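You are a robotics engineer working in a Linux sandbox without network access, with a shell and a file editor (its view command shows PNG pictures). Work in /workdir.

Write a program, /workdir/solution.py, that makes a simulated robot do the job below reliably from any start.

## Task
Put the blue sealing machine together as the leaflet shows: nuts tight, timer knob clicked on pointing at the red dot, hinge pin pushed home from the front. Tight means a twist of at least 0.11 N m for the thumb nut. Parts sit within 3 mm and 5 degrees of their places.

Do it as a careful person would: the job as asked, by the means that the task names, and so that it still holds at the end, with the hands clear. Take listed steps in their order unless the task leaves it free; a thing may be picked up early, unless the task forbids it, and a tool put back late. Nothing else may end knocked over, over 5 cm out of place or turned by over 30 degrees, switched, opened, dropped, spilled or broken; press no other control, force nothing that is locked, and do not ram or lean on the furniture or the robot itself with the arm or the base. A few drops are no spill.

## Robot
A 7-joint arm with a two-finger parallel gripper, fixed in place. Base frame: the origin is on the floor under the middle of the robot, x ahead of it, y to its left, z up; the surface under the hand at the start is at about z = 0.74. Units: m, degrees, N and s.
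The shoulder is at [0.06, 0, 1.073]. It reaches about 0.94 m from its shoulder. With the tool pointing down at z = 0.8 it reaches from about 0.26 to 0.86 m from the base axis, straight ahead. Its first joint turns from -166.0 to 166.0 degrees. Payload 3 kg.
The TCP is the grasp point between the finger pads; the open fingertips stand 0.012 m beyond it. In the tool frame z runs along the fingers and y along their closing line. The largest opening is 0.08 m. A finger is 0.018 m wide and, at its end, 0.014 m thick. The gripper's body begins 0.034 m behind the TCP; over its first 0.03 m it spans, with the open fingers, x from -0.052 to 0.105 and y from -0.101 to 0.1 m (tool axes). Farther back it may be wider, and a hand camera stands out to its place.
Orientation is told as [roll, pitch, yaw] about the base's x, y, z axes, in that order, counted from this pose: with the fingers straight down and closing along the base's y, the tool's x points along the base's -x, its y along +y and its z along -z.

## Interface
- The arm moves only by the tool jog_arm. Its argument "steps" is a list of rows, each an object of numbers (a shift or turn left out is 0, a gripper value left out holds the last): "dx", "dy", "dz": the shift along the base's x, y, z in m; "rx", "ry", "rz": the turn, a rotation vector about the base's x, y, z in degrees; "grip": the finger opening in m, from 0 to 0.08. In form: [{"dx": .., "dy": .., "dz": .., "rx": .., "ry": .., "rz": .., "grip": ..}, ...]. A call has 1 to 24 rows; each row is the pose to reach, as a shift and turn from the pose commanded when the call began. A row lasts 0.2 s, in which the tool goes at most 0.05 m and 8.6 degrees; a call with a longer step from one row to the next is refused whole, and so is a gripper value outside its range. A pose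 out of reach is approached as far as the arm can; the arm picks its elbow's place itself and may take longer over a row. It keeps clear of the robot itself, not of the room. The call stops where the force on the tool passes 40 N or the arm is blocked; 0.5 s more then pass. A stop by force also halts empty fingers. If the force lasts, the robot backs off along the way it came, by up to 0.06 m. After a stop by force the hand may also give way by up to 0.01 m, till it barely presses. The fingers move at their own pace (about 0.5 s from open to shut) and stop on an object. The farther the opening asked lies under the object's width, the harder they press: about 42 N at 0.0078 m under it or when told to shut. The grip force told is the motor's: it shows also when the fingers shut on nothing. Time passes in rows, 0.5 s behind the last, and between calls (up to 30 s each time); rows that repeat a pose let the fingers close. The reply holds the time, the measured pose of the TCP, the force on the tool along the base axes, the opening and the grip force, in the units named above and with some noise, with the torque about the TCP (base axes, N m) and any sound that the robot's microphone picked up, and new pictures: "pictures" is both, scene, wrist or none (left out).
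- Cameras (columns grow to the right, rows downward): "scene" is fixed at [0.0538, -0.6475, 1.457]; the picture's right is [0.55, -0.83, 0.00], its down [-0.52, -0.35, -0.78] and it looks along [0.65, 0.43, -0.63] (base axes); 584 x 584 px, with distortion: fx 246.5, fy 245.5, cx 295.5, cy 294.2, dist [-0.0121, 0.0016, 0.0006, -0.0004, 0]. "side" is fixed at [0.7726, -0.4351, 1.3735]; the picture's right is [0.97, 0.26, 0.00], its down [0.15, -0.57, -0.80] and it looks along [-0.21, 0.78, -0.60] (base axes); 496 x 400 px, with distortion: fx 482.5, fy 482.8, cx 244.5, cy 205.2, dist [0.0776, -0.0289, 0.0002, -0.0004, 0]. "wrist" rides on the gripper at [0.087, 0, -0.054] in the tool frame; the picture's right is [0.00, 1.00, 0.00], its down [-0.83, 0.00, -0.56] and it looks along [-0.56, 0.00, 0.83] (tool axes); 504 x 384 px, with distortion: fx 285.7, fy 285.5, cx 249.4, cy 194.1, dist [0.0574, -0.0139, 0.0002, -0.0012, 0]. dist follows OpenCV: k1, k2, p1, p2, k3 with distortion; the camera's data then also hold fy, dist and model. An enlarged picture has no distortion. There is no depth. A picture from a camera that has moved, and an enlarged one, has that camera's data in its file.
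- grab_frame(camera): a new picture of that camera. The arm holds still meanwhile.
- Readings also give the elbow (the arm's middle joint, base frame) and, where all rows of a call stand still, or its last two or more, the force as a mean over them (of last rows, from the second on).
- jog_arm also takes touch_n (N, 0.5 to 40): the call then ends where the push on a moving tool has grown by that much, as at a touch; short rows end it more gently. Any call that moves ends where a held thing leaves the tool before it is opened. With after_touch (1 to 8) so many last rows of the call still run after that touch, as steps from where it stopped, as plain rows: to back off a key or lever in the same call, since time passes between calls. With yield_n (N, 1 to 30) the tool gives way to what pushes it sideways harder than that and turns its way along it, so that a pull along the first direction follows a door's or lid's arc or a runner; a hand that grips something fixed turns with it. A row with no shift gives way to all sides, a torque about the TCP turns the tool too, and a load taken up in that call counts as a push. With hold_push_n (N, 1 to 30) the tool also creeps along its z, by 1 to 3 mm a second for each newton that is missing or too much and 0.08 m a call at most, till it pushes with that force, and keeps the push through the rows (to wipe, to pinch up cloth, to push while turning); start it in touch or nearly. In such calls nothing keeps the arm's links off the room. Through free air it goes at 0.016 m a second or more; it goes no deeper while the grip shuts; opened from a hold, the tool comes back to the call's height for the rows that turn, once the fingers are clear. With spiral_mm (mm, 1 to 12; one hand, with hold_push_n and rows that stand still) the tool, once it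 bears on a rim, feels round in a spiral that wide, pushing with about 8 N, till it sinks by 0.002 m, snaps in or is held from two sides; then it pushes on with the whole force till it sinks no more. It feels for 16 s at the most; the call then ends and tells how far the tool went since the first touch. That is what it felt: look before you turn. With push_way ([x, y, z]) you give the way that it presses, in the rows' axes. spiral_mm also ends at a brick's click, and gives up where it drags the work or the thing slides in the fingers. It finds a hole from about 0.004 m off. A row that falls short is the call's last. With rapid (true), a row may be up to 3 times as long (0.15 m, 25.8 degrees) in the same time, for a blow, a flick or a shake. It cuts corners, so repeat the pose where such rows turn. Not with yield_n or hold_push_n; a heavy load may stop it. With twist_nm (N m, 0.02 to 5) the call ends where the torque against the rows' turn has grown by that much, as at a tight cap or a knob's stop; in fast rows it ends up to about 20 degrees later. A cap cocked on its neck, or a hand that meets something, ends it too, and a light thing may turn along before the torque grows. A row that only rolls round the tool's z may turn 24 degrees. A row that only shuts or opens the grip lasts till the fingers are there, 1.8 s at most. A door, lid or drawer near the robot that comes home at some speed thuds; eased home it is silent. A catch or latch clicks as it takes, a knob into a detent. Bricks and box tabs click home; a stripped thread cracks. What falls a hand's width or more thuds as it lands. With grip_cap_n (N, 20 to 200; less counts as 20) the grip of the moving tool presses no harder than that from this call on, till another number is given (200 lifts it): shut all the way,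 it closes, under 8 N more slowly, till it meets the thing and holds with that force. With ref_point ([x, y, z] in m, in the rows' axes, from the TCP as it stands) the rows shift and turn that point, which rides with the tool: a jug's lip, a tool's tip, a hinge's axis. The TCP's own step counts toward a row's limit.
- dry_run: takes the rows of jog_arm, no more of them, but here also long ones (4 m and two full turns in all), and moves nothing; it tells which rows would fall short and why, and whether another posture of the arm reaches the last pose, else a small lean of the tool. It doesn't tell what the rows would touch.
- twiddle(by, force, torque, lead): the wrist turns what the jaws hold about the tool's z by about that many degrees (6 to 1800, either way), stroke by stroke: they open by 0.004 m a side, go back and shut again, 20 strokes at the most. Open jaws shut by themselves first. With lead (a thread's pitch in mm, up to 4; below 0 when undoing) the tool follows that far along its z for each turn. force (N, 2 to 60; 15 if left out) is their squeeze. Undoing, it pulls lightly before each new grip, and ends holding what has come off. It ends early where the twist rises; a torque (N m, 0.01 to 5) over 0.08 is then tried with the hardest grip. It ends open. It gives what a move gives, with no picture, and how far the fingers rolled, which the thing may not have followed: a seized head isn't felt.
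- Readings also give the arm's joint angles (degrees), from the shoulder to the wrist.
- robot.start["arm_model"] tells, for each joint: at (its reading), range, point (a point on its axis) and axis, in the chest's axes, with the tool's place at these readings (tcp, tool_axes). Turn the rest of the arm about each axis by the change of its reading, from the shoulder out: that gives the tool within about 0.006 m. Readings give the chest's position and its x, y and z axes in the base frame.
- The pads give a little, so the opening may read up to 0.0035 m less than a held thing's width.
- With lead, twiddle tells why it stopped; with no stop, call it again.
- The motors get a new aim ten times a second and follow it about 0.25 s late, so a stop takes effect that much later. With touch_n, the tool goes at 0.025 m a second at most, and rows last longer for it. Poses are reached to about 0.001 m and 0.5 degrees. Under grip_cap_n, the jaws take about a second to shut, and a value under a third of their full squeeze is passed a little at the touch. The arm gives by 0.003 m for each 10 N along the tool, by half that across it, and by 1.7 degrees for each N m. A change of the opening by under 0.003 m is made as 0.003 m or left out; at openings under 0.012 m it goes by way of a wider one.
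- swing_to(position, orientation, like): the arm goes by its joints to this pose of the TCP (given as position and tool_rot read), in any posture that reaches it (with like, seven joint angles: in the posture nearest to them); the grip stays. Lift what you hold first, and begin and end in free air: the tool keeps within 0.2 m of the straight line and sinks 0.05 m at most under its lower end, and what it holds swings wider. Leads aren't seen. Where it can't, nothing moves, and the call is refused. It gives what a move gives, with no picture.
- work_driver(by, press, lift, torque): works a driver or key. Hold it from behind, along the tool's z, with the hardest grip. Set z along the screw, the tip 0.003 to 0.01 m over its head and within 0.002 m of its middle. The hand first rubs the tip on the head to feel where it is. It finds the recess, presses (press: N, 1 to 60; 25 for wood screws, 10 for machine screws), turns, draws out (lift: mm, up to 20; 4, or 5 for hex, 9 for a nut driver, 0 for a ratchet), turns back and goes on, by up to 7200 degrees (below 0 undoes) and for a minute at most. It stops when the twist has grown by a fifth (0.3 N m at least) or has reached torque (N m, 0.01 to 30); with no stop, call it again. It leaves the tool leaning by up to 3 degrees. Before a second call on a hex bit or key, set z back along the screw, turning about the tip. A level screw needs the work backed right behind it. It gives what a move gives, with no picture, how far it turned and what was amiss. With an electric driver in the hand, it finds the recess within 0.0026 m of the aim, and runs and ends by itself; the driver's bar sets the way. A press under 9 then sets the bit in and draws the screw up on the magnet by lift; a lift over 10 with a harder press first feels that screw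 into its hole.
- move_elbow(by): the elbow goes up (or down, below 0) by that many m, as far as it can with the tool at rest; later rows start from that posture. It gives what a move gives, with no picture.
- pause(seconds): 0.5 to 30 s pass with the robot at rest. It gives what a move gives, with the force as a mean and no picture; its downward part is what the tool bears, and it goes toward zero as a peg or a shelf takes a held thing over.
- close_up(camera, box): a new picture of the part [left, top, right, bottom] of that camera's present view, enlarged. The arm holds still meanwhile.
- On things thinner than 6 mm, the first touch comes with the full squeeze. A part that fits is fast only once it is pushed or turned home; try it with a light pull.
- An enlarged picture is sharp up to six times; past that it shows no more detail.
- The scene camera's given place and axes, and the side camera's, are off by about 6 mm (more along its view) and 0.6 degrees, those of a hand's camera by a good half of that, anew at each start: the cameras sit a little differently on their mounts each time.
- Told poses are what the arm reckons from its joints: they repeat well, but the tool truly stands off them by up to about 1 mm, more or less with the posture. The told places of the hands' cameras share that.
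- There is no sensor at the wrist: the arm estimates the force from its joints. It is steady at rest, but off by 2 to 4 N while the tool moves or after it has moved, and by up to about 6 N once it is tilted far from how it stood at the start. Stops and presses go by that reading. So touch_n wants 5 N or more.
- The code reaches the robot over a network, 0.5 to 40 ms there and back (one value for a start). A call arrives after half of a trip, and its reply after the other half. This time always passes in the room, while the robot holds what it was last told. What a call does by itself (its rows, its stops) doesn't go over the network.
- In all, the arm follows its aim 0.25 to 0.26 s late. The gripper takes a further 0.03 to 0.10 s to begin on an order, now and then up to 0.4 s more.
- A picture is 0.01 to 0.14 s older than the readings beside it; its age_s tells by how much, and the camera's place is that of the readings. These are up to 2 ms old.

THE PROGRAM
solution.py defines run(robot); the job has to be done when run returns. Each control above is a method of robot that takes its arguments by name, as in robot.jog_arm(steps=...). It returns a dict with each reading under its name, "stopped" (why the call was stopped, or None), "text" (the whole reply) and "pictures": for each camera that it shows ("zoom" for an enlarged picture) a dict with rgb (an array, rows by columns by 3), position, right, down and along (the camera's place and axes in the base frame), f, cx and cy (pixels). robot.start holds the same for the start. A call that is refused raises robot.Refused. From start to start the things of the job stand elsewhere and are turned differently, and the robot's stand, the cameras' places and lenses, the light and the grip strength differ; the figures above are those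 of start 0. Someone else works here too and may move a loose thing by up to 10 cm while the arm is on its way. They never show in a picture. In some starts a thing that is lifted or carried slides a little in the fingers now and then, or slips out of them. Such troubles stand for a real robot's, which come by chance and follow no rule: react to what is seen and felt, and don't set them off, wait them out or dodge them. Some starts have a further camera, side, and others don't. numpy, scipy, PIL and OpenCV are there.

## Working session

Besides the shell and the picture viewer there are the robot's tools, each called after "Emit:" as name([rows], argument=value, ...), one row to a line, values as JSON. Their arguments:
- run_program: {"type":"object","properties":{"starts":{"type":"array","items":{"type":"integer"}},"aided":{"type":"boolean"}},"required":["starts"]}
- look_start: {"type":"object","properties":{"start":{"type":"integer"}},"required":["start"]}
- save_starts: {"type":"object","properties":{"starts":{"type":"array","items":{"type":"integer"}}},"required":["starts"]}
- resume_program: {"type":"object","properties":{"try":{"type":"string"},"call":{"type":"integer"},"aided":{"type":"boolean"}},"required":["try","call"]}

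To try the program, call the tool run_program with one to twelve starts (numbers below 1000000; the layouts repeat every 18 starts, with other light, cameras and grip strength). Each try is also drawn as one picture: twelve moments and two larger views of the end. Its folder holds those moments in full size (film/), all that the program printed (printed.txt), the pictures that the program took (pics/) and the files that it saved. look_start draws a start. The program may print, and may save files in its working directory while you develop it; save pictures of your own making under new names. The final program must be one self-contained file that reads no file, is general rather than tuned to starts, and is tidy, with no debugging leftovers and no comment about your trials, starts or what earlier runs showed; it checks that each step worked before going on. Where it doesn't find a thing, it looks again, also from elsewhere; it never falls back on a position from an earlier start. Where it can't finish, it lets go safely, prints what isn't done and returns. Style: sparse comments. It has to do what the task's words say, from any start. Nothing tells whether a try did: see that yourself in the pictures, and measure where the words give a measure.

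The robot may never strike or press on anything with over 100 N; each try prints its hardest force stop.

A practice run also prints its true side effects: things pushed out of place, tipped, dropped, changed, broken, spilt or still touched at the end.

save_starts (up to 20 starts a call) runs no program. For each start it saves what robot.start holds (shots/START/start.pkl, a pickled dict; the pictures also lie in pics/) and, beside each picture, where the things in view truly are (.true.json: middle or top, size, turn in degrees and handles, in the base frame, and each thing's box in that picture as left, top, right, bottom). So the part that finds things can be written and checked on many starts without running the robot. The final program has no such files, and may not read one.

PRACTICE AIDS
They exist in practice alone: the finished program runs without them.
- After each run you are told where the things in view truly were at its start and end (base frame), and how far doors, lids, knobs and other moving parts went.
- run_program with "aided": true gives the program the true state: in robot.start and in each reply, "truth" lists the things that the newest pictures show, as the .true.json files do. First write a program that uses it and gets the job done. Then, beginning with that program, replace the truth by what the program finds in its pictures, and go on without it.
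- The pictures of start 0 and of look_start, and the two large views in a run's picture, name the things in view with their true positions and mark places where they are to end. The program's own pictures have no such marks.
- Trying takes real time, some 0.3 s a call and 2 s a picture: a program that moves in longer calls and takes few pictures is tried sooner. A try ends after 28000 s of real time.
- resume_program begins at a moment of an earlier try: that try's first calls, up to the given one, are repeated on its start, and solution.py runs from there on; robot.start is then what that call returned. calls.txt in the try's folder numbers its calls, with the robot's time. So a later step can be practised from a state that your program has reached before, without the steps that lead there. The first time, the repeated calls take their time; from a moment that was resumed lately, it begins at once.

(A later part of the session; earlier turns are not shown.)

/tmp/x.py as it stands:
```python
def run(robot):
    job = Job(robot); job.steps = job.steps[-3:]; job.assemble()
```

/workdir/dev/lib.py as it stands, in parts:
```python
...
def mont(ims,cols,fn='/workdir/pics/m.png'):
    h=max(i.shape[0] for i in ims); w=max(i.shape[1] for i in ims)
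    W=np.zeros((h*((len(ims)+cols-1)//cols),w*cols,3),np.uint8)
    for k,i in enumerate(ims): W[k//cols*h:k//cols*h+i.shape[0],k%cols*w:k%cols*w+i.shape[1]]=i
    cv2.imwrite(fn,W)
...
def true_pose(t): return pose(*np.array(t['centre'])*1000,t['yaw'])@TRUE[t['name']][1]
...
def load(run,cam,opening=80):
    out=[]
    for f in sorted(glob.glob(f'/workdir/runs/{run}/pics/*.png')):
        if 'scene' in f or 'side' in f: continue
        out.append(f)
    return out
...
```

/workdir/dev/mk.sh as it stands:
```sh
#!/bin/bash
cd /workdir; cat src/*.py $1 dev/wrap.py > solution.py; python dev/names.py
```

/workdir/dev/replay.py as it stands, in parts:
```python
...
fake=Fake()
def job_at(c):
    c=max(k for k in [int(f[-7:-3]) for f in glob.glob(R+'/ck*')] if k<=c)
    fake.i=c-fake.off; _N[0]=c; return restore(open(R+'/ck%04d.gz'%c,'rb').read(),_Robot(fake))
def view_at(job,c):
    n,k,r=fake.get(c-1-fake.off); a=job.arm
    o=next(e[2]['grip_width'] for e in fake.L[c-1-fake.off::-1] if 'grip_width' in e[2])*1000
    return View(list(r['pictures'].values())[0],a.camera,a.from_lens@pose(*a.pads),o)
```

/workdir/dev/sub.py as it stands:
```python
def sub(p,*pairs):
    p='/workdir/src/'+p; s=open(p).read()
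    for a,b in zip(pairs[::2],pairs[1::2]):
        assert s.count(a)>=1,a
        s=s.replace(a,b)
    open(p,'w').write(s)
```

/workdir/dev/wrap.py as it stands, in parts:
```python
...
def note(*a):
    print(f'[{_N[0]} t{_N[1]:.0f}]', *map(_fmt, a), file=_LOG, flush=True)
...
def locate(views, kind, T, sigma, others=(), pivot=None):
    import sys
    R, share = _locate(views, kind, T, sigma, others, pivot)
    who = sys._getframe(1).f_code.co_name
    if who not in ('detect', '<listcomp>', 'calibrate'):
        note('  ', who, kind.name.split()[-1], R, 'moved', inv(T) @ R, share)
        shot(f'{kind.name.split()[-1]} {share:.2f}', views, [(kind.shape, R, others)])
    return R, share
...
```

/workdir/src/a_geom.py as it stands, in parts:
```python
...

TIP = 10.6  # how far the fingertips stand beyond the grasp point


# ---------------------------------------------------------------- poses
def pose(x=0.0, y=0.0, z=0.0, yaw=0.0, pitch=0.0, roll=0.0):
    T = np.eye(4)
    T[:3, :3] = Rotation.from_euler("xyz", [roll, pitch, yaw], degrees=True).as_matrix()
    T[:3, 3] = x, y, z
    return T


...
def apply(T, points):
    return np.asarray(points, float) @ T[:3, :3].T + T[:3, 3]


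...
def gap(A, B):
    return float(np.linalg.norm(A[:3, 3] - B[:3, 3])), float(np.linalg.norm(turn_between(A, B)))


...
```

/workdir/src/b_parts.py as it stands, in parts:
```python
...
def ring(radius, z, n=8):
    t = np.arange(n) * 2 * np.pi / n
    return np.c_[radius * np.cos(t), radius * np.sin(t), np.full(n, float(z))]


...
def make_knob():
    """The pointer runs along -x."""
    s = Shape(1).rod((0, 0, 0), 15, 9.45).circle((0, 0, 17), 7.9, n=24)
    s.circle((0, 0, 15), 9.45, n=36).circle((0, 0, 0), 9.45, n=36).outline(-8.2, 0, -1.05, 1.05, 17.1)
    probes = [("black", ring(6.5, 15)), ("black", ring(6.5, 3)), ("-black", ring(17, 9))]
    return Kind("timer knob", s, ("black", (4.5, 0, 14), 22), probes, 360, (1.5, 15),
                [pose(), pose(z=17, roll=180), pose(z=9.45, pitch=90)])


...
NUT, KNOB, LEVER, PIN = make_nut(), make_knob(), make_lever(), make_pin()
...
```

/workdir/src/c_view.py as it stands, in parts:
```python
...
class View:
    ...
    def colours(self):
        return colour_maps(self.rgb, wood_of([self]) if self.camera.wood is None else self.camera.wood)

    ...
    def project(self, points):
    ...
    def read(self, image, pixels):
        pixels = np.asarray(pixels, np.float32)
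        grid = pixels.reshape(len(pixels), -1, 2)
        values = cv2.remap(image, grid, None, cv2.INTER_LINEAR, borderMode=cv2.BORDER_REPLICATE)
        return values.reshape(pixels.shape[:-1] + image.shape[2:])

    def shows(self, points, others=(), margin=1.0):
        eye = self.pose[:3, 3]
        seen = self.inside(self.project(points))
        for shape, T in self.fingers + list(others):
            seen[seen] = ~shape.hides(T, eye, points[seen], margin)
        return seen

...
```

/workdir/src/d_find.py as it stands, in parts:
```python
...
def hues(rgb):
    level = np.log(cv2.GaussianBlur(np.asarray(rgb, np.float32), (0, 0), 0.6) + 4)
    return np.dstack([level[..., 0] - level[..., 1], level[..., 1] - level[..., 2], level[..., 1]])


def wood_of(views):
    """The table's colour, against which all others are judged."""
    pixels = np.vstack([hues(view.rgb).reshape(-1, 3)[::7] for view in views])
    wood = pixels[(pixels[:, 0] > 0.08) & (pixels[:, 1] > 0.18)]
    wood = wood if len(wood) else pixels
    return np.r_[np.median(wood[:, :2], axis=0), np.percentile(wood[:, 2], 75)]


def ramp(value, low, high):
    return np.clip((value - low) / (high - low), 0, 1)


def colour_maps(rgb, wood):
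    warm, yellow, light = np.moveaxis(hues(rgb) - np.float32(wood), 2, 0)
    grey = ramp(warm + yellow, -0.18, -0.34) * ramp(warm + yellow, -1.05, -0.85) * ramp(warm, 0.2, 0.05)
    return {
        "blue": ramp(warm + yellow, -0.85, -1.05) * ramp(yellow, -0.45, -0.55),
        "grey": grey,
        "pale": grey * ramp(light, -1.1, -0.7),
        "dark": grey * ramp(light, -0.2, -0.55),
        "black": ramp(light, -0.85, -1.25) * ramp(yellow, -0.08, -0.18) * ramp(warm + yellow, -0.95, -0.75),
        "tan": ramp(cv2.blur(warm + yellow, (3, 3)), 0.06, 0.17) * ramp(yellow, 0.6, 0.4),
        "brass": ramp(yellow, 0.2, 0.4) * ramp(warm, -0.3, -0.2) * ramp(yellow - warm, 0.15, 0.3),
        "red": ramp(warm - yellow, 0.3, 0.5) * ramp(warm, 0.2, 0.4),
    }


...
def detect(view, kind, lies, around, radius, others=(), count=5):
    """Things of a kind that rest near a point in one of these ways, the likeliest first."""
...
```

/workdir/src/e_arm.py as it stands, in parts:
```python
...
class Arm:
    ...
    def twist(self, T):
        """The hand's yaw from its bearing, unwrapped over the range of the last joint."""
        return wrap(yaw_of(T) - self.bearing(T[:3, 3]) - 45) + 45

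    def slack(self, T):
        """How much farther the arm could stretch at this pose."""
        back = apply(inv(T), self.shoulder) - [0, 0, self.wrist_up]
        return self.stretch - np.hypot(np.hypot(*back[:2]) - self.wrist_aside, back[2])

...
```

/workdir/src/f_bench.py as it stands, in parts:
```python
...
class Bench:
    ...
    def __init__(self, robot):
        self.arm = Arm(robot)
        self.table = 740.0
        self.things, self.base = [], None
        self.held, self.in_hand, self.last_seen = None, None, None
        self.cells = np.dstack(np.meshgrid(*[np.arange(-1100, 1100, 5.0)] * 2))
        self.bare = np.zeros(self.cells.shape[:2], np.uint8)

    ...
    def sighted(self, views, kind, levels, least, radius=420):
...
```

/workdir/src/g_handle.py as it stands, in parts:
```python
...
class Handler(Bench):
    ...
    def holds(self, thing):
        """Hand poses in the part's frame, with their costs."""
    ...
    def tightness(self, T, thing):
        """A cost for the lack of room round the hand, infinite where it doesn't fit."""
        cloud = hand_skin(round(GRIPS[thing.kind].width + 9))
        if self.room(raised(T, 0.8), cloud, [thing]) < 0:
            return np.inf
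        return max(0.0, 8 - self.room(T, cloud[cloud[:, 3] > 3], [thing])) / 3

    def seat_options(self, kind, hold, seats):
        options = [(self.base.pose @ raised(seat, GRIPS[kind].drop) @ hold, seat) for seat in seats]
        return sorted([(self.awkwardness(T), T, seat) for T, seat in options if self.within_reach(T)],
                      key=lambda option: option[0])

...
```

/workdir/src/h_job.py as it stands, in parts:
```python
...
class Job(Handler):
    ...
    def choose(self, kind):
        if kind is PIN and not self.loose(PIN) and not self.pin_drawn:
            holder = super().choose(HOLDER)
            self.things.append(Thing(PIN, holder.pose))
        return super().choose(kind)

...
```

Emit:
run_program(starts=[0,3,5], aided=true)

```text
start 0: the program ran to its end; ended at 96 s after 54 calls; force stops 0; side effects: none; picture: runs/014_start0/film.png
truly, at the start (base frame, m): sealer base middle [0.695, 0.236, 0.788], turned -102.0 degrees; insulating bar middle [0.606, 0.602, 0.754], turned 13.0 degrees; heating wire middle [0.626, 0.514, 0.753], turned 13.0 degrees; wire cover middle [0.616, 0.557, 0.756], turned 13.0 degrees; clamp plate middle [0.596, 0.644, 0.753], turned 13.0 degrees; clamp plate middle [0.635, 0.474, 0.753], turned 13.0 degrees; pressing arm middle [0.471, 0.321, 0.755], turned -85.0 degrees; hinge pin middle [0.485, 0.108, 0.767], turned -60.0 degrees; thumb nut middle [0.556, 0.1, 0.747], turned 87.0 degrees; thumb nut middle [0.585, 0.044, 0.747], turned 86.0 degrees; thumb nut middle [0.65, 0.011, 0.747], turned 88.0 degrees; thumb nut middle [0.607, -0.009, 0.747], turned 116.0 degrees; timer knob middle [0.834, 0.109, 0.748], turned -80.0 degrees; short divider middle [0.6, -0.166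, 0.759], turned -90.0 degrees; tartlet insert middle [0.525, -0.166, 0.751], turned -91.0 degrees; short divider middle [0.64, -0.166, 0.759], turned -90.0 degrees
truly, at the end (base frame, m): sealer base middle [0.695, 0.236, 0.788], turned -102.0 degrees; insulating bar middle [0.606, 0.602, 0.754], turned 13.0 degrees; heating wire middle [0.626, 0.514, 0.753], turned 13.0 degrees; wire cover middle [0.616, 0.557, 0.756], turned 13.0 degrees; clamp plate middle [0.596, 0.644, 0.753], turned 13.0 degrees; clamp plate middle [0.635, 0.474, 0.753], turned 13.0 degrees; pressing arm middle [0.471, 0.321, 0.755], turned -85.0 degrees; hinge pin middle [0.485, 0.108, 0.767], turned -60.0 degrees; thumb nut middle [0.556, 0.1, 0.747], turned 87.0 degrees; thumb nut middle [0.585, 0.044, 0.747], turned 86.0 degrees; thumb nut middle [0.65, 0.011, 0.747], turned 88.0 degrees; thumb nut middle [0.607, -0.009, 0.747], turned 116.0 degrees; timer knob middle [0.834, 0.109, 0.748], turned -80.0 degrees; sealer leaflet middle [0.908, 0.366, 0.873], turned -84.0 degrees; teal lid middle [0.785, -0.156, 0.754], turned -90.0 degrees; long divider middle [0.68, -0.166, 0.759], turned -90.0 degrees
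Traceback (most recent call last):
  File "solution.py", line 1582, in run
    try: _run(_Robot(robot))
         ~~~~^^^^^^^^^^^^^^^
  File "solution.py", line 1522, in run
    job = Job(robot); job.steps = job.steps[-3:]; job.assemble()
                                                  ~~~~~~~~~~~~^^
  File "solution.py", line 1329, in assemble
    fit(self.fetch(kind, seats))
        ~~~~~~~~~~^^^^^^^^^^^^^
  File "solution.py", line 1295, in fetch
    raise Trouble(f"the {kind.name} can't be reached")
<run_path>.Trouble: the timer knob can't be reached

start 3: the program ran to its end; ended at 161 s after 76 calls; force stops 0; side effects: none; picture: runs/014_start3/film.png
truly, at the start (base frame, m): sealer base middle [0.491, 0.127, 0.788], turned 84.0 degrees; insulating bar middle [0.652, 0.52, 0.754], turned -14.0 degrees; heating wire middle [0.629, 0.431, 0.753], turned -14.0 degrees; wire cover middle [0.64, 0.475, 0.756], turned -14.0 degrees; clamp plate middle [0.663, 0.561, 0.753], turned -14.0 degrees; clamp plate middle [0.619, 0.392, 0.753], turned -14.0 degrees; pressing arm middle [0.753, 0.168, 0.755], turned -111.0 degrees; hinge pin middle [0.615, 0.004, 0.767], turned -72.0 degrees; thumb nut middle [0.654, 0.08, 0.747], turned 65.0 degrees; thumb nut middle [0.687, -0.069, 0.747], turned 78.0 degrees; thumb nut middle [0.737, -0.012, 0.747], turned 21.0 degrees; thumb nut middle [0.855, -0.072, 0.747], turned 123.0 degrees; timer knob middle [0.891, -0.029, 0.748], turned -171.0 degrees; parts rest middle [0.641, 0.476, 0.746], turned -104.0 degrees
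truly, at the end (base frame, m): sealer base middle [0.491, 0.127, 0.788], turned 84.0 degrees; insulating bar middle [0.652, 0.52, 0.754], turned -14.0 degrees; heating wire middle [0.629, 0.431, 0.753], turned -14.0 degrees; wire cover middle [0.64, 0.475, 0.756], turned -14.0 degrees; clamp plate middle [0.663, 0.561, 0.753], turned -14.0 degrees; clamp plate middle [0.619, 0.392, 0.753], turned -14.0 degrees; pressing arm middle [0.753, 0.168, 0.755], turned -111.0 degrees; hinge pin middle [0.615, 0.004, 0.767], turned -72.0 degrees; thumb nut middle [0.654, 0.08, 0.747], turned 65.0 degrees; thumb nut middle [0.687, -0.069, 0.747], turned 78.0 degrees; thumb nut middle [0.737, -0.012, 0.747], turned 21.0 degrees; thumb nut middle [0.855, -0.072, 0.747], turned 123.0 degrees; timer knob middle [0.891, -0.029, 0.748], turned -171.0 degrees
                                   ~~~~~~~~~~~~^^
  File "solution.py", line 1329, in assemble
    fit(self.fetch(kind, seats))
        ~~~~~~~~~~^^^^^^^^^^^^^
  File "solution.py", line 1289, in fetch
    thing = self.choose(kind)
  File "solution.py", line 1486, in choose
    return super().choose(kind)
           ~~~~~~~~~~~~~~^^^^^^
  File "solution.py", line 1277, in choose
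    self.search(kind, self.last_seen)
    ~~~~~~~~~~~^^^^^^^^^^^^^^^^^^^^^^
  File "solution.py", line 1101, in search
    raise Missing(f"no {kind.name} is to be seen")
<run_path>.Missing: no timer knob is to be seen

start 5: the program ran to its end; ended at 126 s after 99 calls; force stops 0; side effects: none; picture: runs/014_start5/film.png
truly, at the start (base frame, m): sealer base middle [0.743, 0.34, 0.788], turned -90.0 degrees; insulating bar middle [0.561, 0.641, 0.754], turned -10.0 degrees; heating wire middle [0.545, 0.552, 0.753], turned -10.0 degrees; wire cover middle [0.553, 0.596, 0.756], turned -10.0 degrees; clamp plate middle [0.568, 0.684, 0.753], turned -10.0 degrees; clamp plate middle [0.538, 0.511, 0.753], turned -10.0 degrees; pressing arm middle [0.523, 0.291, 0.755], turned 143.0 degrees; hinge pin middle [0.53, 0.13, 0.767], turned -102.0 degrees; thumb nut middle [0.61, 0.142, 0.747], turned 164.0 degrees; thumb nut middle [0.591, 0.06, 0.747], turned 100.0 degrees; thumb nut middle [0.804, 0.147, 0.747], turned 110.0 degrees; thumb nut middle [0.653, 0.07, 0.747], turned 84.0 degrees; timer knob middle [0.727, 0.139, 0.748], turned -65.0 degrees; tartlet insert middle [0.525, -0.066, 0.751], turned -91.0 degrees; short divider middle [0.6, -0.066, 0.759], turned -90.0 degrees; short divider middle [0.64, -0.066, 0.759], turned -90.0 degrees
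truly, at the end (base frame, m): sealer base middle [0.743, 0.34, 0.788], turned -90.0 degrees; insulating bar middle [0.561, 0.641, 0.754], turned -10.0 degrees; heating wire middle [0.545, 0.552, 0.753], turned -10.0 degrees; wire cover middle [0.553, 0.596, 0.756], turned -10.0 degrees; clamp plate middle [0.568, 0.684, 0.753], turned -10.0 degrees; clamp plate middle [0.538, 0.511, 0.753], turned -10.0 degrees; pressing arm middle [0.523, 0.291, 0.755], turned 143.0 degrees; hinge pin middle [0.53, 0.13, 0.767], turned -102.0 degrees; thumb nut middle [0.61, 0.142, 0.747], turned 164.0 degrees; thumb nut middle [0.591, 0.06, 0.747], turned 100.0 degrees; thumb nut middle [0.804, 0.147, 0.747], turned 110.0 degrees; thumb nut middle [0.653, 0.07, 0.747], turned 84.0 degrees; timer knob middle [0.727, 0.139, 0.748], turned -65.0 degrees; sealer leaflet middle [0.916, 0.395, 0.873], turned -86.0 degrees; pin block middle [0.53, 0.129, 0.761], turned -102.0 degrees; teal lid middle [0.785, -0.056, 0.754], turned -90.0 degrees
Traceback (most recent call last):
  File "solution.py", line 1582, in run
    try: _run(_Robot(robot))
         ~~~~^^^^^^^^^^^^^^^
  File "solution.py", line 1522, in run
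    job = Job(robot); job.steps = job.steps[-3:]; job.assemble()
                                                  ~~~~~~~~~~~~^^
  File "solution.py", line 1329, in assemble
    fit(self.fetch(kind, seats))
        ~~~~~~~~~~^^^^^^^^^^^^^
  File "solution.py", line 1295, in fetch
    raise Trouble(f"the {kind.name} can't be reached")
<run_path>.Trouble: the timer knob can't be reached
```

```bash
cd /workdir && grep -v '\]    ' runs/014_start3/log.txt | head -12 | cut -c1-200; cat > /tmp/t.py <<'E'
RUN='014_start5'
exec(open('/workdir/dev/replay.py').read())
job=job_at(60); kind,seats,_=job.steps[0]; print(kind.name)
for t in job.things: note(t.kind.name,t.pose,t.fitted)
th=job.choose(kind)
for cost,hold in list(job.holds(th))[::22]:
    note(cost,hold,job.arm.slack(th.pose@hold),job.arm.twist(th.pose@hold),job.tightness(th.pose@hold,th),job.arm.slack(job.base.pose@seats[0]@hold),[(round(c,1),job.tightness(T,th)) for c,T,s in job.seat_options(kind,hold,seats)])
E
python /tmp/t.py;  grep -v '\]    ' runs/014_start5/log.txt | head -22 | cut -c1-200
```

```text
[24 t39] calib [-0.59 -1.34 -0.3   0.2   0.16  0.25] [ 0.32 -0.7   0.04] 0.88 [0.88, 0.94, 0.9, 0.91, 0.78, 0.93, 0.89] <491.0 145.7 799.6|r-0.0 p0.1 y83.7>
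[24 t39] STEP 3 timer knob
[27 t60] candidate timer knob <560.3 397.5 762.9|r101.9 p90.0 y-127.7> 0.33
[32 t69] candidate timer knob <554.7 403.6 750.9|r-88.5 p90.0 y46.0> 0.38
[42 t94] candidate timer knob <784.0 -394.8 750.7|r-127.2 p90.0 y159.8> 0.48
[45 t99] candidate timer knob <777.9 -417.7 762.2|r-12.3 p90.0 y-99.1> 0.40
[50 t105] candidate timer knob <834.8 -423.5 751.0|r176.5 p90.0 y-61.6> 0.30
[68 t145] candidate timer knob <227.4 196.6 770.4|r-180.0 p0.0 y-75.1> 0.33
[73 t154] candidate timer knob <-95.1 444.9 758.2|r-180.0 p0.0 y-119.8> 0.43
[76 t160] TROUBLE no timer knob is to be seen
[76 t160] Traceback (most recent call last):
  File "solution.py", line 1582, in run
timer knob
[60 t0] base <745.5 320.1 799.8|r0.0 p-0.1 y-90.2> False
[60 t0] leaflet <821.5 389.0 742.7|r0.0 p-0.1 y-86.2> False
[60 t0] pressing arm <634.5 207.0 762.0|r-0.0 p-0.0 y142.6> False
[60 t0] pin block <517.2 132.3 768.6|r0.0 p0.0 y-11.5> False
[60 t0] clamp plate <540.0 511.1 753.6|r-0.0 p-0.0 y170.3> False
[60 t0] clamp plate <569.7 683.7 753.7|r0.0 p-0.0 y170.3> False
[60 t0] insulating bar <563.2 641.4 753.4|r-0.0 p-0.0 y170.1> False
[60 t0] wire cover <555.2 595.9 753.7|r-0.0 p-0.0 y170.3> False
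[60 t0] heating wire <547.3 550.3 753.5|r-0.0 p0.0 y170.3> False
[60 t0] thumb nut <806.5 146.9 742.1|r-0.0 p0.0 y0.0> False
[60 t0] thumb nut <612.3 141.3 741.6|r0.0 p0.0 y0.0> False
[60 t0] thumb nut <593.2 59.4 741.5|r-0.0 p0.0 y0.0> False
[60 t0] thumb nut <655.3 69.4 741.9|r-0.0 p0.0 y0.0> False
[60 t0] timer knob <774.5 248.2 811.5|r-90.0 p63.0 y87.5> False
[60 t0] 0.00 <0.0 0.0 16.6|r-0.0 p0.0 y0.0> 156.72 130.84 inf 116.81 []
[60 t0] 0.00 <0.0 0.0 16.6|r0.0 p0.0 y30.0> 156.72 160.84 inf 116.81 [(1.8, 0.0)]
[60 t0] 0.00 <0.0 0.0 16.6|r0.0 p0.0 y60.0> 156.72 190.84 inf 116.81 [(1.3, 0.0)]
[60 t0] 0.00 <0.0 0.0 16.6|r0.0 p0.0 y90.0> 156.72 220.84 inf 116.81 [(0.8, 0.0)]
[60 t0] 0.00 <0.0 0.0 16.6|r0.0 p0.0 y120.0> 156.72 -109.16 inf 116.81 [(0.3, 0.0)]
[60 t0] 0.00 <0.0 0.0 16.6|r0.0 p0.0 y150.0> 156.72 -79.16 inf 116.81 [(0.2, 0.0)]
[60 t0] 0.00 <0.0 0.0 16.6|r0.0 p0.0 y180.0> 156.72 -49.16 inf 116.81 [(0.7, 0.0)]
[60 t0] 0.00 <0.0 0.0 16.6|r0.0 p0.0 y-150.0> 156.72 -19.16 inf 116.81 [(1.2, 0.0)]
[60 t0] 0.00 <0.0 0.0 16.6|r0.0 p0.0 y-120.0> 156.72 10.84 inf 116.81 [(1.7, 0.0)]
[60 t0] 0.00 <0.0 0.0 16.6|r0.0 p0.0 y-90.0> 156.72 40.84 inf 116.81 [(2.2, 0.0)]
[60 t0] 0.00 <0.0 0.0 16.6|r0.0 p0.0 y-60.0> 156.72 70.84 inf 116.81 []
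[60 t0] 0.00 <0.0 0.0 16.6|r0.0 p0.0 y-30.0> 156.72 100.84 inf 116.81 []
[22 t36] calib [-2.65 -1.43 -1.73  0.05  0.13  0.13] [ 0.57 -0.07 -0.41] 0.89 [0.87, 0.7, 0.94, 0.91, 0.78, 0.88, 0.78] <745.5 320.1 799.8|r0.0 p-0.1 y-90.2>
[22 t36] STEP 3 timer knob
[25 t57] candidate timer knob <771.7 311.4 811.5|r33.6 p90.0 y-20.0> 0.31
[28 t60] examine timer knob <777.2 284.3 812.5|r90.0 p39.0 y-155.3> 0.39
[35 t69] TROUBLE the timer knob is not where it was
[35 t69] STEP 3 timer knob
[37 t73] candidate timer knob <763.8 250.1 818.6|r-180.0 p-0.0 y-164.7> 0.41
[40 t76] examine timer knob <766.6 251.4 818.2|r-180.0 p-0.0 y28.8> 0.51
[46 t79] TROUBLE the timer knob is not where it was
[46 t79] STEP 3 timer knob
[48 t82] candidate timer knob <747.0 215.7 810.5|r2.3 p90.0 y93.1> 0.44
[51 t85] candidate timer knob <778.6 251.0 811.6|r172.4 p90.0 y11.4> 0.35
[54 t87] examine timer knob <775.1 248.3 811.7|r-90.0 p63.0 y90.3> 0.42
[60 t90] examine timer knob <774.5 248.2 811.5|r-90.0 p63.0 y87.5> 0.43
[60 t90] TROUBLE the timer knob can't be reached
[60 t90] STEP 3 timer knob
[66 t95] TROUBLE the timer knob is not where it was
[66 t95] STEP 3 timer knob
[68 t99] candidate timer knob <746.7 216.3 810.5|r24.4 p90.0 y114.2> 0.40
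[71 t101] examine timer knob <748.2 231.1 809.9|r-90.0 p-45.0 y179.8> 0.36
[77 t104] TROUBLE the timer knob is not where it was
[77 t104] STEP 3 timer knob
```

View /workdir/runs/014_start5/film.png

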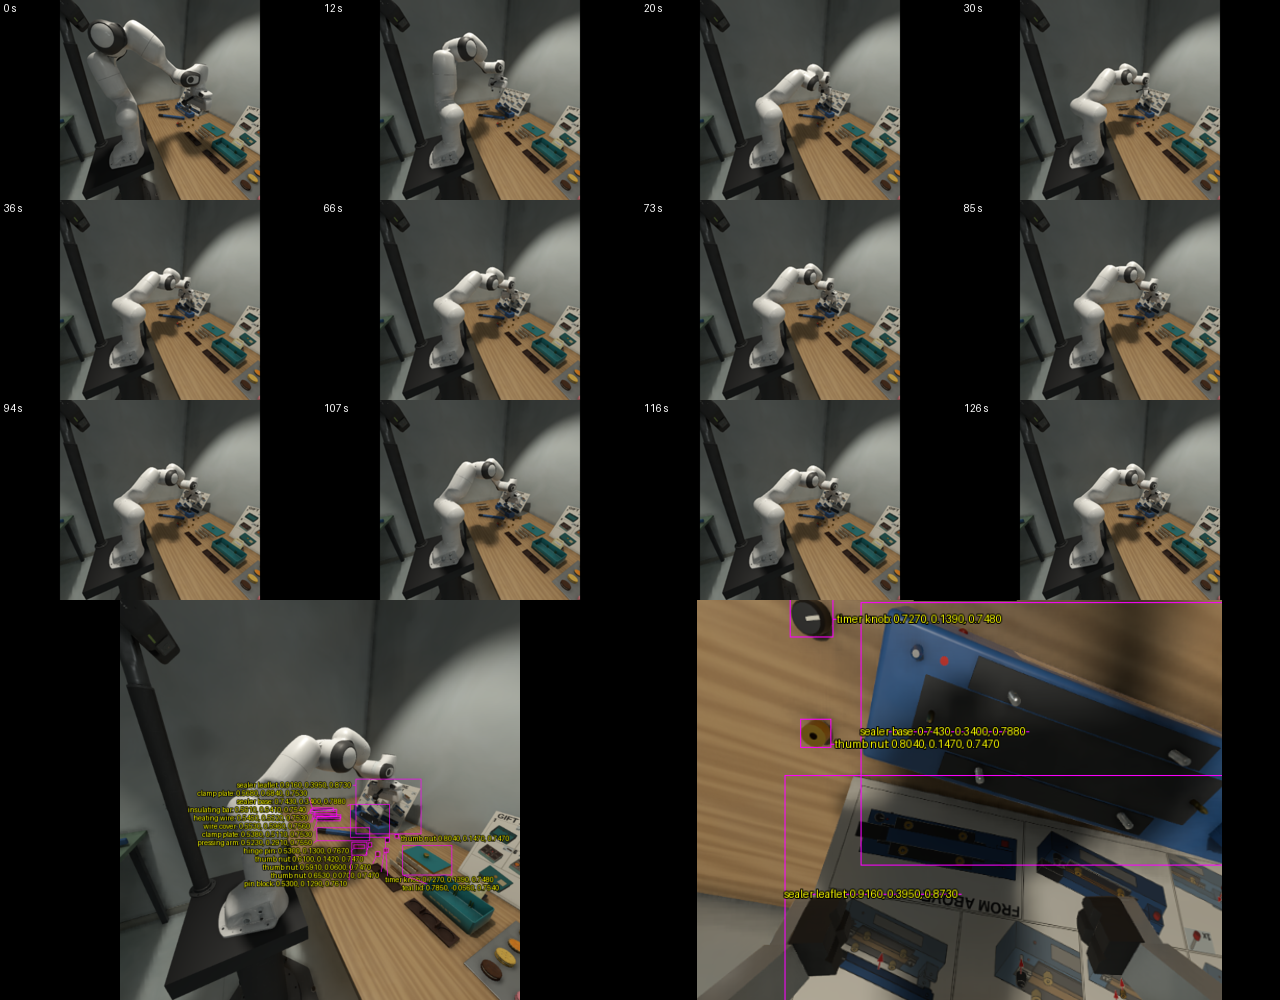

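```bash
cd /workdir && ls -d runs/*/ | wc -l; for d in runs/*/; do [ -f $d/replies.pkl ] && echo -n "$d $(ls $d/ck* 2>/dev/null | wc -l); "; done; echo; nproc; cat > /tmp/t.py <<'E'
import sys
RUN=sys.argv[1]
exec(open('/workdir/dev/replay.py').read())
job=job_at(30)
L=pickle.load(open('/workdir/dev/layouts.pkl','rb')); lay=L[int(RUN.split('start')[1])%18]
lay=list(lay.values()) if isinstance(lay,dict) else lay
k=[t for t in lay if t['name']=='timer knob'][0]; T=pose(2,0,1.5)@true_pose(k)
ims=[]
for i,(n,_,r) in enumerate(fake.L[:24]):
    if n!='grab_frame': continue
    v=view_at(job,i+1); p=apply(T,ring(6,17))
    if not v.shows(p).all(): continue
    h=hues(v.rgb)-job.arm.camera.wood
    f=detect(v,KNOB,[pose(z=job.table)],T[:3,3],30)
    print(RUN,i+1,v.read(h.astype(np.float32),v.project(p)).mean(0),v.read(h.astype(np.float32),v.project(apply(T,ring(6,3)))).mean(0),[round(t.merit,2) for t in f],round(locate([v],KNOB,T,[2,2,1,.1,.1,.01])[1],2))
    c=v.project(T[:3,3]+[0,0,8]); ims.append(cv2.resize(cv2.getRectSubPix(v.rgb[:,:,::-1].copy(),(48,48),tuple(map(float,c))),None,fx=3,fy=3))
pickle.dump(ims,open(f'/tmp/k_{RUN}.pkl','wb'))
E
for r in 014_start0 014_start3 014_start5 013_start17 013_start28 012_start27; do python /tmp/t.py $r & done; wait; python - <<'E'
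exec(open('/workdir/dev/lib.py').read())
mont([i for f in sorted(glob.glob('/tmp/k_*.pkl')) for i in pickle.load(open(f,'rb'))[:4]],8)
E
```

```text
32
runs/013_start17/ 11; runs/013_start28/ 11; runs/014_start0/ 8; runs/014_start3/ 1; runs/014_start5/ 8; 
2
[22 t0]    <module> knob <729.7 139.3 741.1|r0.0 p0.0 y-65.0> moved <0.0 0.7 0.1|r0.0 p0.0 y0.0> 0.86
[22 t0]    <module> knob <791.8 -28.0 740.9|r-0.0 p-0.0 y-17.0> moved <-0.2 -0.0 -0.1|r-0.0 p-0.0 y-0.0> 0.82
[24 t0]    <module> knob <891.8 -29.1 740.6|r0.0 p0.0 y-171.0> moved <1.2 -0.1 -0.4|r0.0 p0.0 y-0.0> 0.72
[22 t0]    <module> knob <834.1 106.9 740.7|r-0.0 p-0.0 y-80.0> moved <1.7 -2.3 -0.3|r-0.0 p-0.0 y0.0> 0.74
[22 t0]    <module> knob <791.8 -76.0 740.9|r0.0 p0.0 y100.0> moved <-0.7 1.4 -0.1|r0.0 p0.0 y0.0> 0.78
014_start5 2 [-0.13 -0.24 -0.85] [-0.03 -0.08 -1.25] [np.float32(0.09)] 0.86
[22 t0]    <module> knob <729.8 138.9 741.2|r0.0 p0.0 y-65.0> moved <0.4 0.7 0.2|r0.0 p0.0 y-0.0> 0.85
013_start28 2 [-0.1  -0.18 -0.83] [-0.01 -0.09 -1.46] [np.float32(0.26)] 0.82
[22 t0]    <module> knob <791.9 -28.6 741.0|r-0.0 p-0.0 y-17.0> moved <0.1 -0.6 -0.0|r-0.0 p-0.0 y-0.0> 0.76
014_start3 6 [-0.07 -0.12 -0.5 ] [-0.02 -0.08 -1.65] [np.float32(0.25)] 0.72
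[24 t0]    <module> knob <891.9 -28.7 740.7|r-0.0 p0.0 y-171.0> moved <1.0 -0.4 -0.3|r-0.0 p0.0 y-0.0> 0.38
014_start3 8 [-0.08 -0.12 -0.69] [-0.08 -0.17 -1.59] [np.float32(0.34)] 0.38
013_start17 2 [-0.12 -0.19 -0.69] [-0.03 -0.09 -1.56] [np.float32(0.32)] 0.78
[22 t0]    <module> knob <791.6 -75.2 740.6|r-0.0 p0.0 y100.0> moved <0.0 1.4 -0.4|r-0.0 p0.0 y-0.0> 0.62
014_start0 2 [-0.08 -0.13 -0.49] [-0.04 -0.08 -1.34] [np.float32(0.42)] 0.74
[22 t0]    <module> knob <834.1 107.3 740.4|r0.0 p-0.0 y-80.0> moved <1.4 -2.2 -0.6|r0.0 p-0.0 y0.0> 0.81
014_start5 4 [-0.13 -0.21 -1.08] [-0.03 -0.09 -1.73] [np.float32(0.41)] 0.85
[22 t0]    <module> knob <729.9 139.5 741.1|r0.0 p-0.0 y-65.0> moved <-0.0 1.0 0.1|r0.0 p-0.0 y0.0> 0.82
013_start28 4 [-0.08 -0.17 -0.82] [ 0.02 -0.04 -1.65] [np.float32(0.29)] 0.76
[22 t0]    <module> knob <792.2 -28.2 741.0|r0.0 p0.0 y-17.0> moved <0.3 -0.2 -0.0|r0.0 p0.0 y0.0> 0.83
014_start0 4 [-0.07 -0.11 -0.36] [-0.04 -0.09 -1.46] [np.float32(0.32)] 0.81
[22 t0]    <module> knob <834.7 107.5 740.6|r0.0 p-0.0 y-80.0> moved <1.2 -1.5 -0.4|r0.0 p-0.0 y0.0> 0.71
013_start17 4 [-0.08 -0.13 -0.3 ] [-0.04 -0.17 -1.53] [np.float32(0.4)] 0.62
[22 t0]    <module> knob <791.8 -75.2 740.8|r0.0 p-0.0 y100.0> moved <0.0 1.2 -0.2|r0.0 p-0.0 y0.0> 0.73
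014_start5 6 [-0.15 -0.23 -1.45] [-0.07 -0.12 -2.12] [np.float32(0.53)] 0.82
[22 t0]    <module> knob <729.7 139.2 741.1|r0.0 p0.0 y-65.0> moved <0.1 0.7 0.1|r0.0 p0.0 y0.0> 0.87
013_start28 6 [-0.09 -0.17 -0.93] [-0.04 -0.09 -1.36] [np.float32(0.16)] 0.83
[22 t0]    <module> knob <791.7 -28.0 740.9|r-0.0 p-0.0 y-17.0> moved <-0.3 -0.1 -0.1|r-0.0 p-0.0 y-0.0> 0.78
014_start0 6 [-0.09 -0.15 -0.52] [-0.08 -0.18 -1.43] [np.float32(0.37)] 0.71
[22 t0]    <module> knob <834.2 107.0 740.7|r0.0 p-0.0 y-80.0> moved <1.6 -2.1 -0.3|r0.0 p-0.0 y0.0> 0.72
013_start17 6 [-0.1  -0.19 -0.91] [-0.09 -0.25 -1.75] [np.float32(0.48)] 0.73
[22 t0]    <module> knob <791.6 -75.8 740.8|r-0.0 p0.0 y100.0> moved <-0.6 1.5 -0.2|r-0.0 p0.0 y0.0> 0.83
014_start5 8 [-0.14 -0.23 -0.92] [-0.07 -0.05 -1.31] [np.float32(0.26)] 0.87
[22 t0]    <module> knob <728.9 138.6 741.1|r0.0 p-0.0 y-65.0> moved <0.3 -0.2 0.1|r0.0 p-0.0 y-0.0> 0.74
013_start28 8 [-0.1  -0.18 -0.84] [-0.02 -0.08 -1.35] [np.float32(0.19)] 0.78
[22 t0]    <module> knob <791.8 -28.7 741.1|r-0.0 p0.0 y-17.0> moved <-0.0 -0.7 0.1|r-0.0 p0.0 y-0.0> 0.83
014_start5 13 [-0.17 -0.29 -0.72] [-0.08 -0.23 -1.76] [np.float32(0.25)] 0.74
[22 t0]    <module> knob <729.3 138.4 741.1|r0.0 p0.0 y-65.0> moved <0.6 0.0 0.1|r0.0 p0.0 y0.0> 0.77
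014_start5 18 [-0.18 -0.27 -0.81] [-0.53 -0.64 -0.48] [] 0.77
014_start0 8 [-0.08 -0.15 -0.49] [-0.05 -0.13 -1.19] [np.float32(0.31)] 0.72
[22 t0]    <module> knob <833.9 106.7 741.1|r0.0 p0.0 y-80.0> moved <1.9 -2.4 0.1|r0.0 p0.0 y-0.0> 0.82
013_start17 8 [-0.11 -0.19 -0.63] [-0.09 -0.13 -1.44] [np.float32(0.4)] 0.83
[22 t0]    <module> knob <791.1 -75.5 740.9|r-0.0 p0.0 y100.0> moved <-0.2 2.0 -0.1|r-0.0 p0.0 y-0.0> 0.80
013_start17 18 [-0.1  -0.19 -0.73] [ 0.03 -0.02 -1.77] [np.float32(0.33)] 0.8
013_start28 13 [-0.17 -0.3  -0.77] [-0.01 -0.08 -1.68] [np.float32(0.21)] 0.83
[22 t0]    <module> knob <791.4 -28.4 741.1|r-0.0 p-0.0 y-17.0> moved <-0.4 -0.5 0.1|r-0.0 p-0.0 y-0.0> 0.72
013_start28 18 [-0.11 -0.22 -0.84] [-0.19 -0.33 -1.42] [np.float32(0.36)] 0.72
014_start0 18 [-0.09 -0.16 -0.79] [ 0.03 -0.   -1.63] [np.float32(0.42)] 0.82
[22 t0]    <module> knob <833.6 106.7 740.6|r0.0 p0.0 y-80.0> moved <1.9 -2.8 -0.4|r0.0 p0.0 y-0.0> 0.86
014_start0 20 [-0.1  -0.15 -0.71] [-0.03 -0.09 -1.56] [np.float32(0.47)] 0.86Traceback (most recent call last):
  File "/tmp/t.py", line 3, in <module>
    exec(open('/workdir/dev/replay.py').read())
    ~~~~^^^^^^^^^^^^^^^^^^^^^^^^^^^^^^^^^^^^^^^
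  File "<string>", line 24, in <module>
  File "<string>", line 8, in __init__
FileNotFoundError: [Errno 2] No such file or directory: '/workdir/runs/012_start27/replies.pkl'
```

View /workdir/pics/m.png

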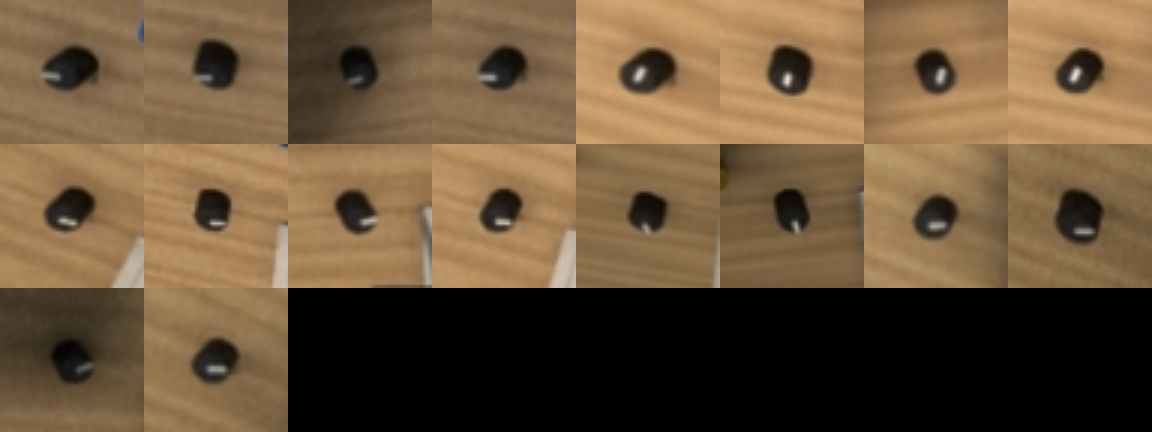

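```bash
cd /workdir; for d in runs/013_* runs/014_*; do echo $d $(tail -1 $d/log.txt) $(stat -c %y $d/film.png | cut -c12-19) $(stat -c %y $d/solution.py | cut -c12-19) $(ls $d/pics/*.png | wc -l); done; ls runs/014_start5 | grep -v '^v0\|^ck'; df -h /workdir | tail -1; du -sh runs; sed -n '/^4[4-7][0-9] /p' runs/013_start17/replies.txt | cut -c1-150 | head -30
```

```text
runs/013_start17 [914 t1120] end 1753.01 96.52 00:00:00 00:34:29 214
runs/013_start28 [618 t1370] end 1934.70 669.06 00:00:00 00:34:29 179
runs/014_start0 [54 t96] end 144.38 38.21 00:00:00 01:09:00 34
runs/014_start3 [76 t160] end 206.43 47.60 00:00:00 01:08:59 43
runs/014_start5 [99 t126] end 198.40 49.05 00:00:00 01:09:01 62
calls.txt
film
film.png
log.txt
pics
printed.txt
replies.pkl
replies.txt
solution.py
/dev/vda        252G  2.0G   80G   3% /
580M	runs
440 jog_arm {'rapid': True} 8 t: 536.5 | position: [0.7532, 0.1596, 0.82] | tool_rot: [-0.2, 0.1, 128.0] | wrist_force: [1.9, 1.2, 1.2] | torque: [-0.
441 jog_arm {} 1 t: 537.9 | position: [0.753, 0.1592, 0.8201] | tool_rot: [-0.1, 0.1, 127.8] | wrist_force: [1.1, 0.7, 1.4] | mean force: [1.05, 0.72,
442 jog_arm {'rapid': True} 8 t: 540.0 | position: [0.7518, 0.1602, 0.8197] | tool_rot: [-0.4, 0.1, -32.8] | wrist_force: [-1.9, -0.6, 0.8] | torque: 
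443 jog_arm {} 1 t: 540.9 | position: [0.7522, 0.1598, 0.82] | tool_rot: [-0.4, 0.1, -32.2] | wrist_force: [-1.1, 0.9, 1.0] | mean force: [-1.38, 0.52
446 jog_arm {'rapid': True} 8 t: 543.3 | position: [0.7531, 0.1601, 0.8198] | tool_rot: [-0.1, -0.3, 128.3] | wrist_force: [0.0, 0.5, -0.3] | torque: 
447 jog_arm {} 1 t: 544.2 | position: [0.753, 0.1594, 0.8199] | tool_rot: [-0.1, -0.3, 127.7] | wrist_force: [-0.8, -0.5, -0.4] | mean force: [-0.71, 
448 jog_arm {'rapid': True} 8 t: 546.3 | position: [0.7518, 0.1603, 0.8195] | tool_rot: [-0.4, 0.1, -32.6] | wrist_force: [0.9, -0.3, -0.6] | torque: 
449 jog_arm {} 1 t: 547.2 | position: [0.7519, 0.1603, 0.8196] | tool_rot: [-0.4, 0.1, -32.5] | wrist_force: [0.8, 0.6, -0.7] | mean force: [0.72, 0.5
450 jog_arm {'rapid': True} 8 t: 549.4 | position: [0.7525, 0.1596, 0.8188] | tool_rot: [-0.3, 0.2, 128.1] | wrist_force: [-1.4, 1.6, -0.2] | torque: 
451 jog_arm {} 1 t: 550.3 | position: [0.7528, 0.1593, 0.8191] | tool_rot: [-0.4, 0.2, 127.5] | wrist_force: [-1.6, 0.9, 0.3] | mean force: [-1.34, 0.
452 jog_arm {'rapid': True} 8 t: 552.4 | position: [0.752, 0.1599, 0.8189] | tool_rot: [-0.4, 0.2, -32.6] | wrist_force: [0.0, 1.6, 2.0] | torque: [-0
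453 jog_arm {} 1 t: 553.3 | position: [0.7526, 0.1599, 0.8196] | tool_rot: [-0.4, 0.2, -32.5] | wrist_force: [-1.2, 1.2, 1.6] | mean force: [-1.58, 1.
454 jog_arm {'rapid': True} 8 t: 555.4 | position: [0.7532, 0.1595, 0.819] | tool_rot: [-0.1, -0.2, 128.1] | wrist_force: [0.3, 0.7, 1.1] | torque: [0
455 jog_arm {} 1 t: 556.4 | position: [0.7532, 0.1591, 0.8193] | tool_rot: [-0.1, -0.2, 127.4] | wrist_force: [0.5, 0.0, 1.6] | mean force: [0.27, 0.0
456 jog_arm {'rapid': True} 8 t: 558.5 | position: [0.7516, 0.1604, 0.8189] | tool_rot: [-0.4, 0.3, -32.5] | wrist_force: [-6.3, 0.0, 0.3] | torque: [
457 jog_arm {} 1 t: 559.8 | position: [0.7517, 0.1605, 0.819] | tool_rot: [-0.4, 0.2, -32.7] | wrist_force: [-2.1, 0.4, 0.0] | mean force: [-2.23, 0.1
458 jog_arm {'rapid': True} 8 t: 561.9 | position: [0.7534, 0.1591, 0.8201] | tool_rot: [-0.4, 0.1, 128.0] | wrist_force: [-1.5, 0.5, 0.9] | torque: [
459 jog_arm {} 1 t: 562.9 | position: [0.7532, 0.1594, 0.82] | tool_rot: [-0.4, 0.1, 127.4] | wrist_force: [-1.6, -0.1, 0.7] | mean force: [-1.44, -0.
460 jog_arm {'rapid': True} 8 t: 565.0 | position: [0.752, 0.1603, 0.8195] | tool_rot: [-0.4, 0.0, -32.6] | wrist_force: [-1.5, -1.3, 0.0] | torque: [
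461 jog_arm {} 1 t: 565.9 | position: [0.7521, 0.1604, 0.8195] | tool_rot: [-0.4, 0.0, -32.4] | wrist_force: [0.3, -1.2, 0.2] | mean force: [0.02, -1.
464 jog_arm {'rapid': True} 8 t: 568.3 | position: [0.7532, 0.1599, 0.819] | tool_rot: [-0.3, 0.1, 127.7] | wrist_force: [-0.9, -0.2, 0.2] | torque: [
465 jog_arm {} 1 t: 569.2 | position: [0.7533, 0.1593, 0.8191] | tool_rot: [-0.3, 0.2, 127.7] | wrist_force: [-1.5, -1.2, 0.1] | mean force: [-1.68, -
466 jog_arm {'rapid': True} 8 t: 571.3 | position: [0.752, 0.1605, 0.8187] | tool_rot: [-0.3, 0.2, -32.8] | wrist_force: [-4.4, -0.2, 1.1] | torque: [
467 jog_arm {} 1 t: 572.6 | position: [0.752, 0.1607, 0.8188] | tool_rot: [-0.3, 0.1, -33.0] | wrist_force: [0.1, 1.0, 1.0] | mean force: [-0.15, 0.85
468 jog_arm {'rapid': True} 8 t: 574.8 | position: [0.7537, 0.1592, 0.8195] | tool_rot: [-0.1, -0.3, 127.7] | wrist_force: [-0.8, 0.2, 2.0] | torque: 
469 jog_arm {} 1 t: 575.7 | position: [0.7535, 0.1592, 0.8195] | tool_rot: [-0.1, -0.3, 127.7] | wrist_force: [-0.6, 0.0, 1.9] | mean force: [-0.9, -0
470 jog_arm {'rapid': True} 8 t: 577.8 | position: [0.7527, 0.1597, 0.8197] | tool_rot: [-0.1, 0.0, -32.1] | wrist_force: [0.3, -0.8, 2.8] | torque: [
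471 jog_arm {} 1 t: 578.7 | position: [0.7528, 0.1597, 0.8198] | tool_rot: [-0.1, 0.0, -32.6] | wrist_force: [-0.2, 0.1, 2.8] | mean force: [0.22, -0.
474 jog_arm {'rapid': True} 8 t: 581.1 | position: [0.7531, 0.1599, 0.8197] | tool_rot: [0.0, 0.0, 127.7] | wrist_force: [0.1, 1.3, 2.2] | torque: [-0
475 jog_arm {} 1 t: 582.0 | position: [0.753, 0.1597, 0.8196] | tool_rot: [0.1, 0.0, 127.6] | wrist_force: [-1.7, 0.1, 2.3] | mean force: [-1.16, 0.89
```

```bash
cd /workdir && python - <<'E'
exec(open('dev/sub.py').read())
sub('src/d_find.py','''def colour_maps(rgb, wood):
    warm, yellow, light = np.moveaxis(hues(rgb) - np.float32(wood), 2, 0)
''','''def colour_maps(rgb, wood, blot):
    """Black is whatever is much darker than all round it and less than `blot` pixels wide."""
    warm, yellow, light = np.moveaxis(hues(rgb) - np.float32(wood), 2, 0)
    around = cv2.morphologyEx(light, cv2.MORPH_CLOSE, np.ones((blot, blot)))
''','''ramp(light, -0.85, -1.25) * ramp(yellow, -0.08, -0.18) * ramp(warm + yellow, -0.95, -0.75),''',
'''ramp(around - light, 0.3, 0.65) * ramp(light, -0.45, -0.75) * ramp(np.maximum(warm, yellow), 0.2, 0.08) * (1 - blue),''',
'''    return {
        "blue": ramp(warm + yellow, -0.85, -1.05) * ramp(yellow, -0.45, -0.55),''','''    blue = ramp(warm + yellow, -0.85, -1.05) * ramp(yellow, -0.45, -0.55)
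    return {
        "blue": blue,''')
sub('src/c_view.py','''        return colour_maps(self.rgb, wood_of([self]) if self.camera.wood is None else self.camera.wood)''',
'''        wood = wood_of([self]) if self.camera.wood is None else self.camera.wood
        return colour_maps(self.rgb, wood, int(36 * self.focal[0] / max(self.told[2, 3] - TABLE - 20, 60)) | 1)''')
sub('src/a_geom.py','''beyond the grasp point
''','''beyond the grasp point
TABLE = 740.0
''')
sub('src/f_bench.py','self.table = 740.0','self.table = TABLE')
sub('src/b_parts.py','''[("black", ring(6.5, 15)), ("black", ring(6.5, 3)), ("-black", ring(17, 9))]''','''[("black", ring(6.5, 12)), ("black", ring(6.5, 3)), ("-black", ring(17, 9))]''','("black", (4.5, 0, 14), 22)','("black", (0, 0, 2), 22)')
E
cat > /tmp/t.py <<'E'
import sys
RUN=sys.argv[1]
exec(open('/workdir/dev/replay.py').read()); locate=_locate
job=job_at(30)
L=pickle.load(open('/workdir/dev/layouts.pkl','rb')); lay=L[int(RUN.split('start')[1])%18]
lay=list(lay.values()) if isinstance(lay,dict) else lay
k=[t for t in lay if t['name']=='timer knob'][0]; T=pose(2,0,1.5)@true_pose(k)
o=[]
for i,(n,_,r) in enumerate(fake.L[:24]):
    if n!='grab_frame': continue
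    v=view_at(job,i+1)
    o.append([('T' if gap(t.pose,T)[0]<8 else 'F')+'%.2f'%t.merit for t in job.sighted([v],KNOB,[0],0.2)])
print(RUN,o)
E
for r in 014_start0 014_start3 014_start5 013_start17 013_start28; do python /tmp/t.py $r & done; wait; dev/mk.sh /tmp/x.py
```

```text
014_start0 [[], [], [], [], ['F0.20'], [], [], [], []]
013_start17 [[], [], ['F0.38'], ['F0.25'], ['F0.32'], [], [], [], [], []]
014_start3 [[], [], [], [], [], [], ['F0.30'], [], [], []]
014_start5 [[], [], ['F0.23'], [], ['F0.26'], [], [], [], []]
013_start28 [[], [], [], [], [], [], [], [], [], []]Traceback (most recent call last):
  File "<stdin>", line 2, in <module>
  File "<string>", line 2, in sub
FileNotFoundError: [Errno 2] No such file or directory: '/workdir/src/src/d_find.py'
```

```bash
cd /workdir && cat dev/sub.py && python - <<'E'
exec(open('dev/sub.py').read())
sub('d_find.py','''def colour_maps(rgb, wood):
    warm, yellow, light = np.moveaxis(hues(rgb) - np.float32(wood), 2, 0)
''','''def colour_maps(rgb, wood, blot):
    """Black is whatever is much darker than all round it and less than `blot` pixels wide."""
    warm, yellow, light = np.moveaxis(hues(rgb) - np.float32(wood), 2, 0)
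    around = cv2.morphologyEx(light, cv2.MORPH_CLOSE, np.ones((blot, blot)))
''','''ramp(light, -0.85, -1.25) * ramp(yellow, -0.08, -0.18) * ramp(warm + yellow, -0.95, -0.75),''',
'''ramp(around - light, 0.3, 0.65) * ramp(light, -0.45, -0.75) * ramp(np.maximum(warm, yellow), 0.2, 0.08) * (1 - blue),''',
'''    return {
        "blue": ramp(warm + yellow, -0.85, -1.05) * ramp(yellow, -0.45, -0.55),''','''    blue = ramp(warm + yellow, -0.85, -1.05) * ramp(yellow, -0.45, -0.55)
    return {
        "blue": blue,''')
sub('c_view.py','''        return colour_maps(self.rgb, wood_of([self]) if self.camera.wood is None else self.camera.wood)''',
'''        wood = wood_of([self]) if self.camera.wood is None else self.camera.wood
        return colour_maps(self.rgb, wood, int(36 * self.focal[0] / max(self.told[2, 3] - TABLE - 20, 60)) | 1)''')
sub('a_geom.py','''beyond the grasp point
''','''beyond the grasp point
TABLE = 740.0
''')
sub('f_bench.py','self.table = 740.0','self.table = TABLE')
sub('b_parts.py','''[("black", ring(6.5, 15)), ("black", ring(6.5, 3)), ("-black", ring(17, 9))]''','''[("black", ring(6.5, 12)), ("black", ring(6.5, 3)), ("-black", ring(17, 9))]''','("black", (4.5, 0, 14), 22)','("black", (0, 0, 2), 22)')
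E
for r in 014_start0 014_start3 014_start5 013_start17 013_start28; do python /tmp/t.py $r & done; wait; dev/mk.sh /tmp/x.py
```

```text
def sub(p,*pairs):
    p='/workdir/src/'+p; s=open(p).read()
    for a,b in zip(pairs[::2],pairs[1::2]):
        assert s.count(a)>=1,a
        s=s.replace(a,b)
    open(p,'w').write(s)
013_start17 [[], [], [], [], [], ['F0.24'], [], [], [], ['F0.36']]
014_start3 [[], [], [], [], [], [], [], [], [], []]
014_start5 [[], [], ['T0.50'], [], [], [], [], [], []]
014_start0 [[], ['F0.27'], ['F0.34'], [], [], [], [], [], ['T0.65']]
013_start28 [[], [], ['F0.29'], [], [], [], [], [], [], []]
```

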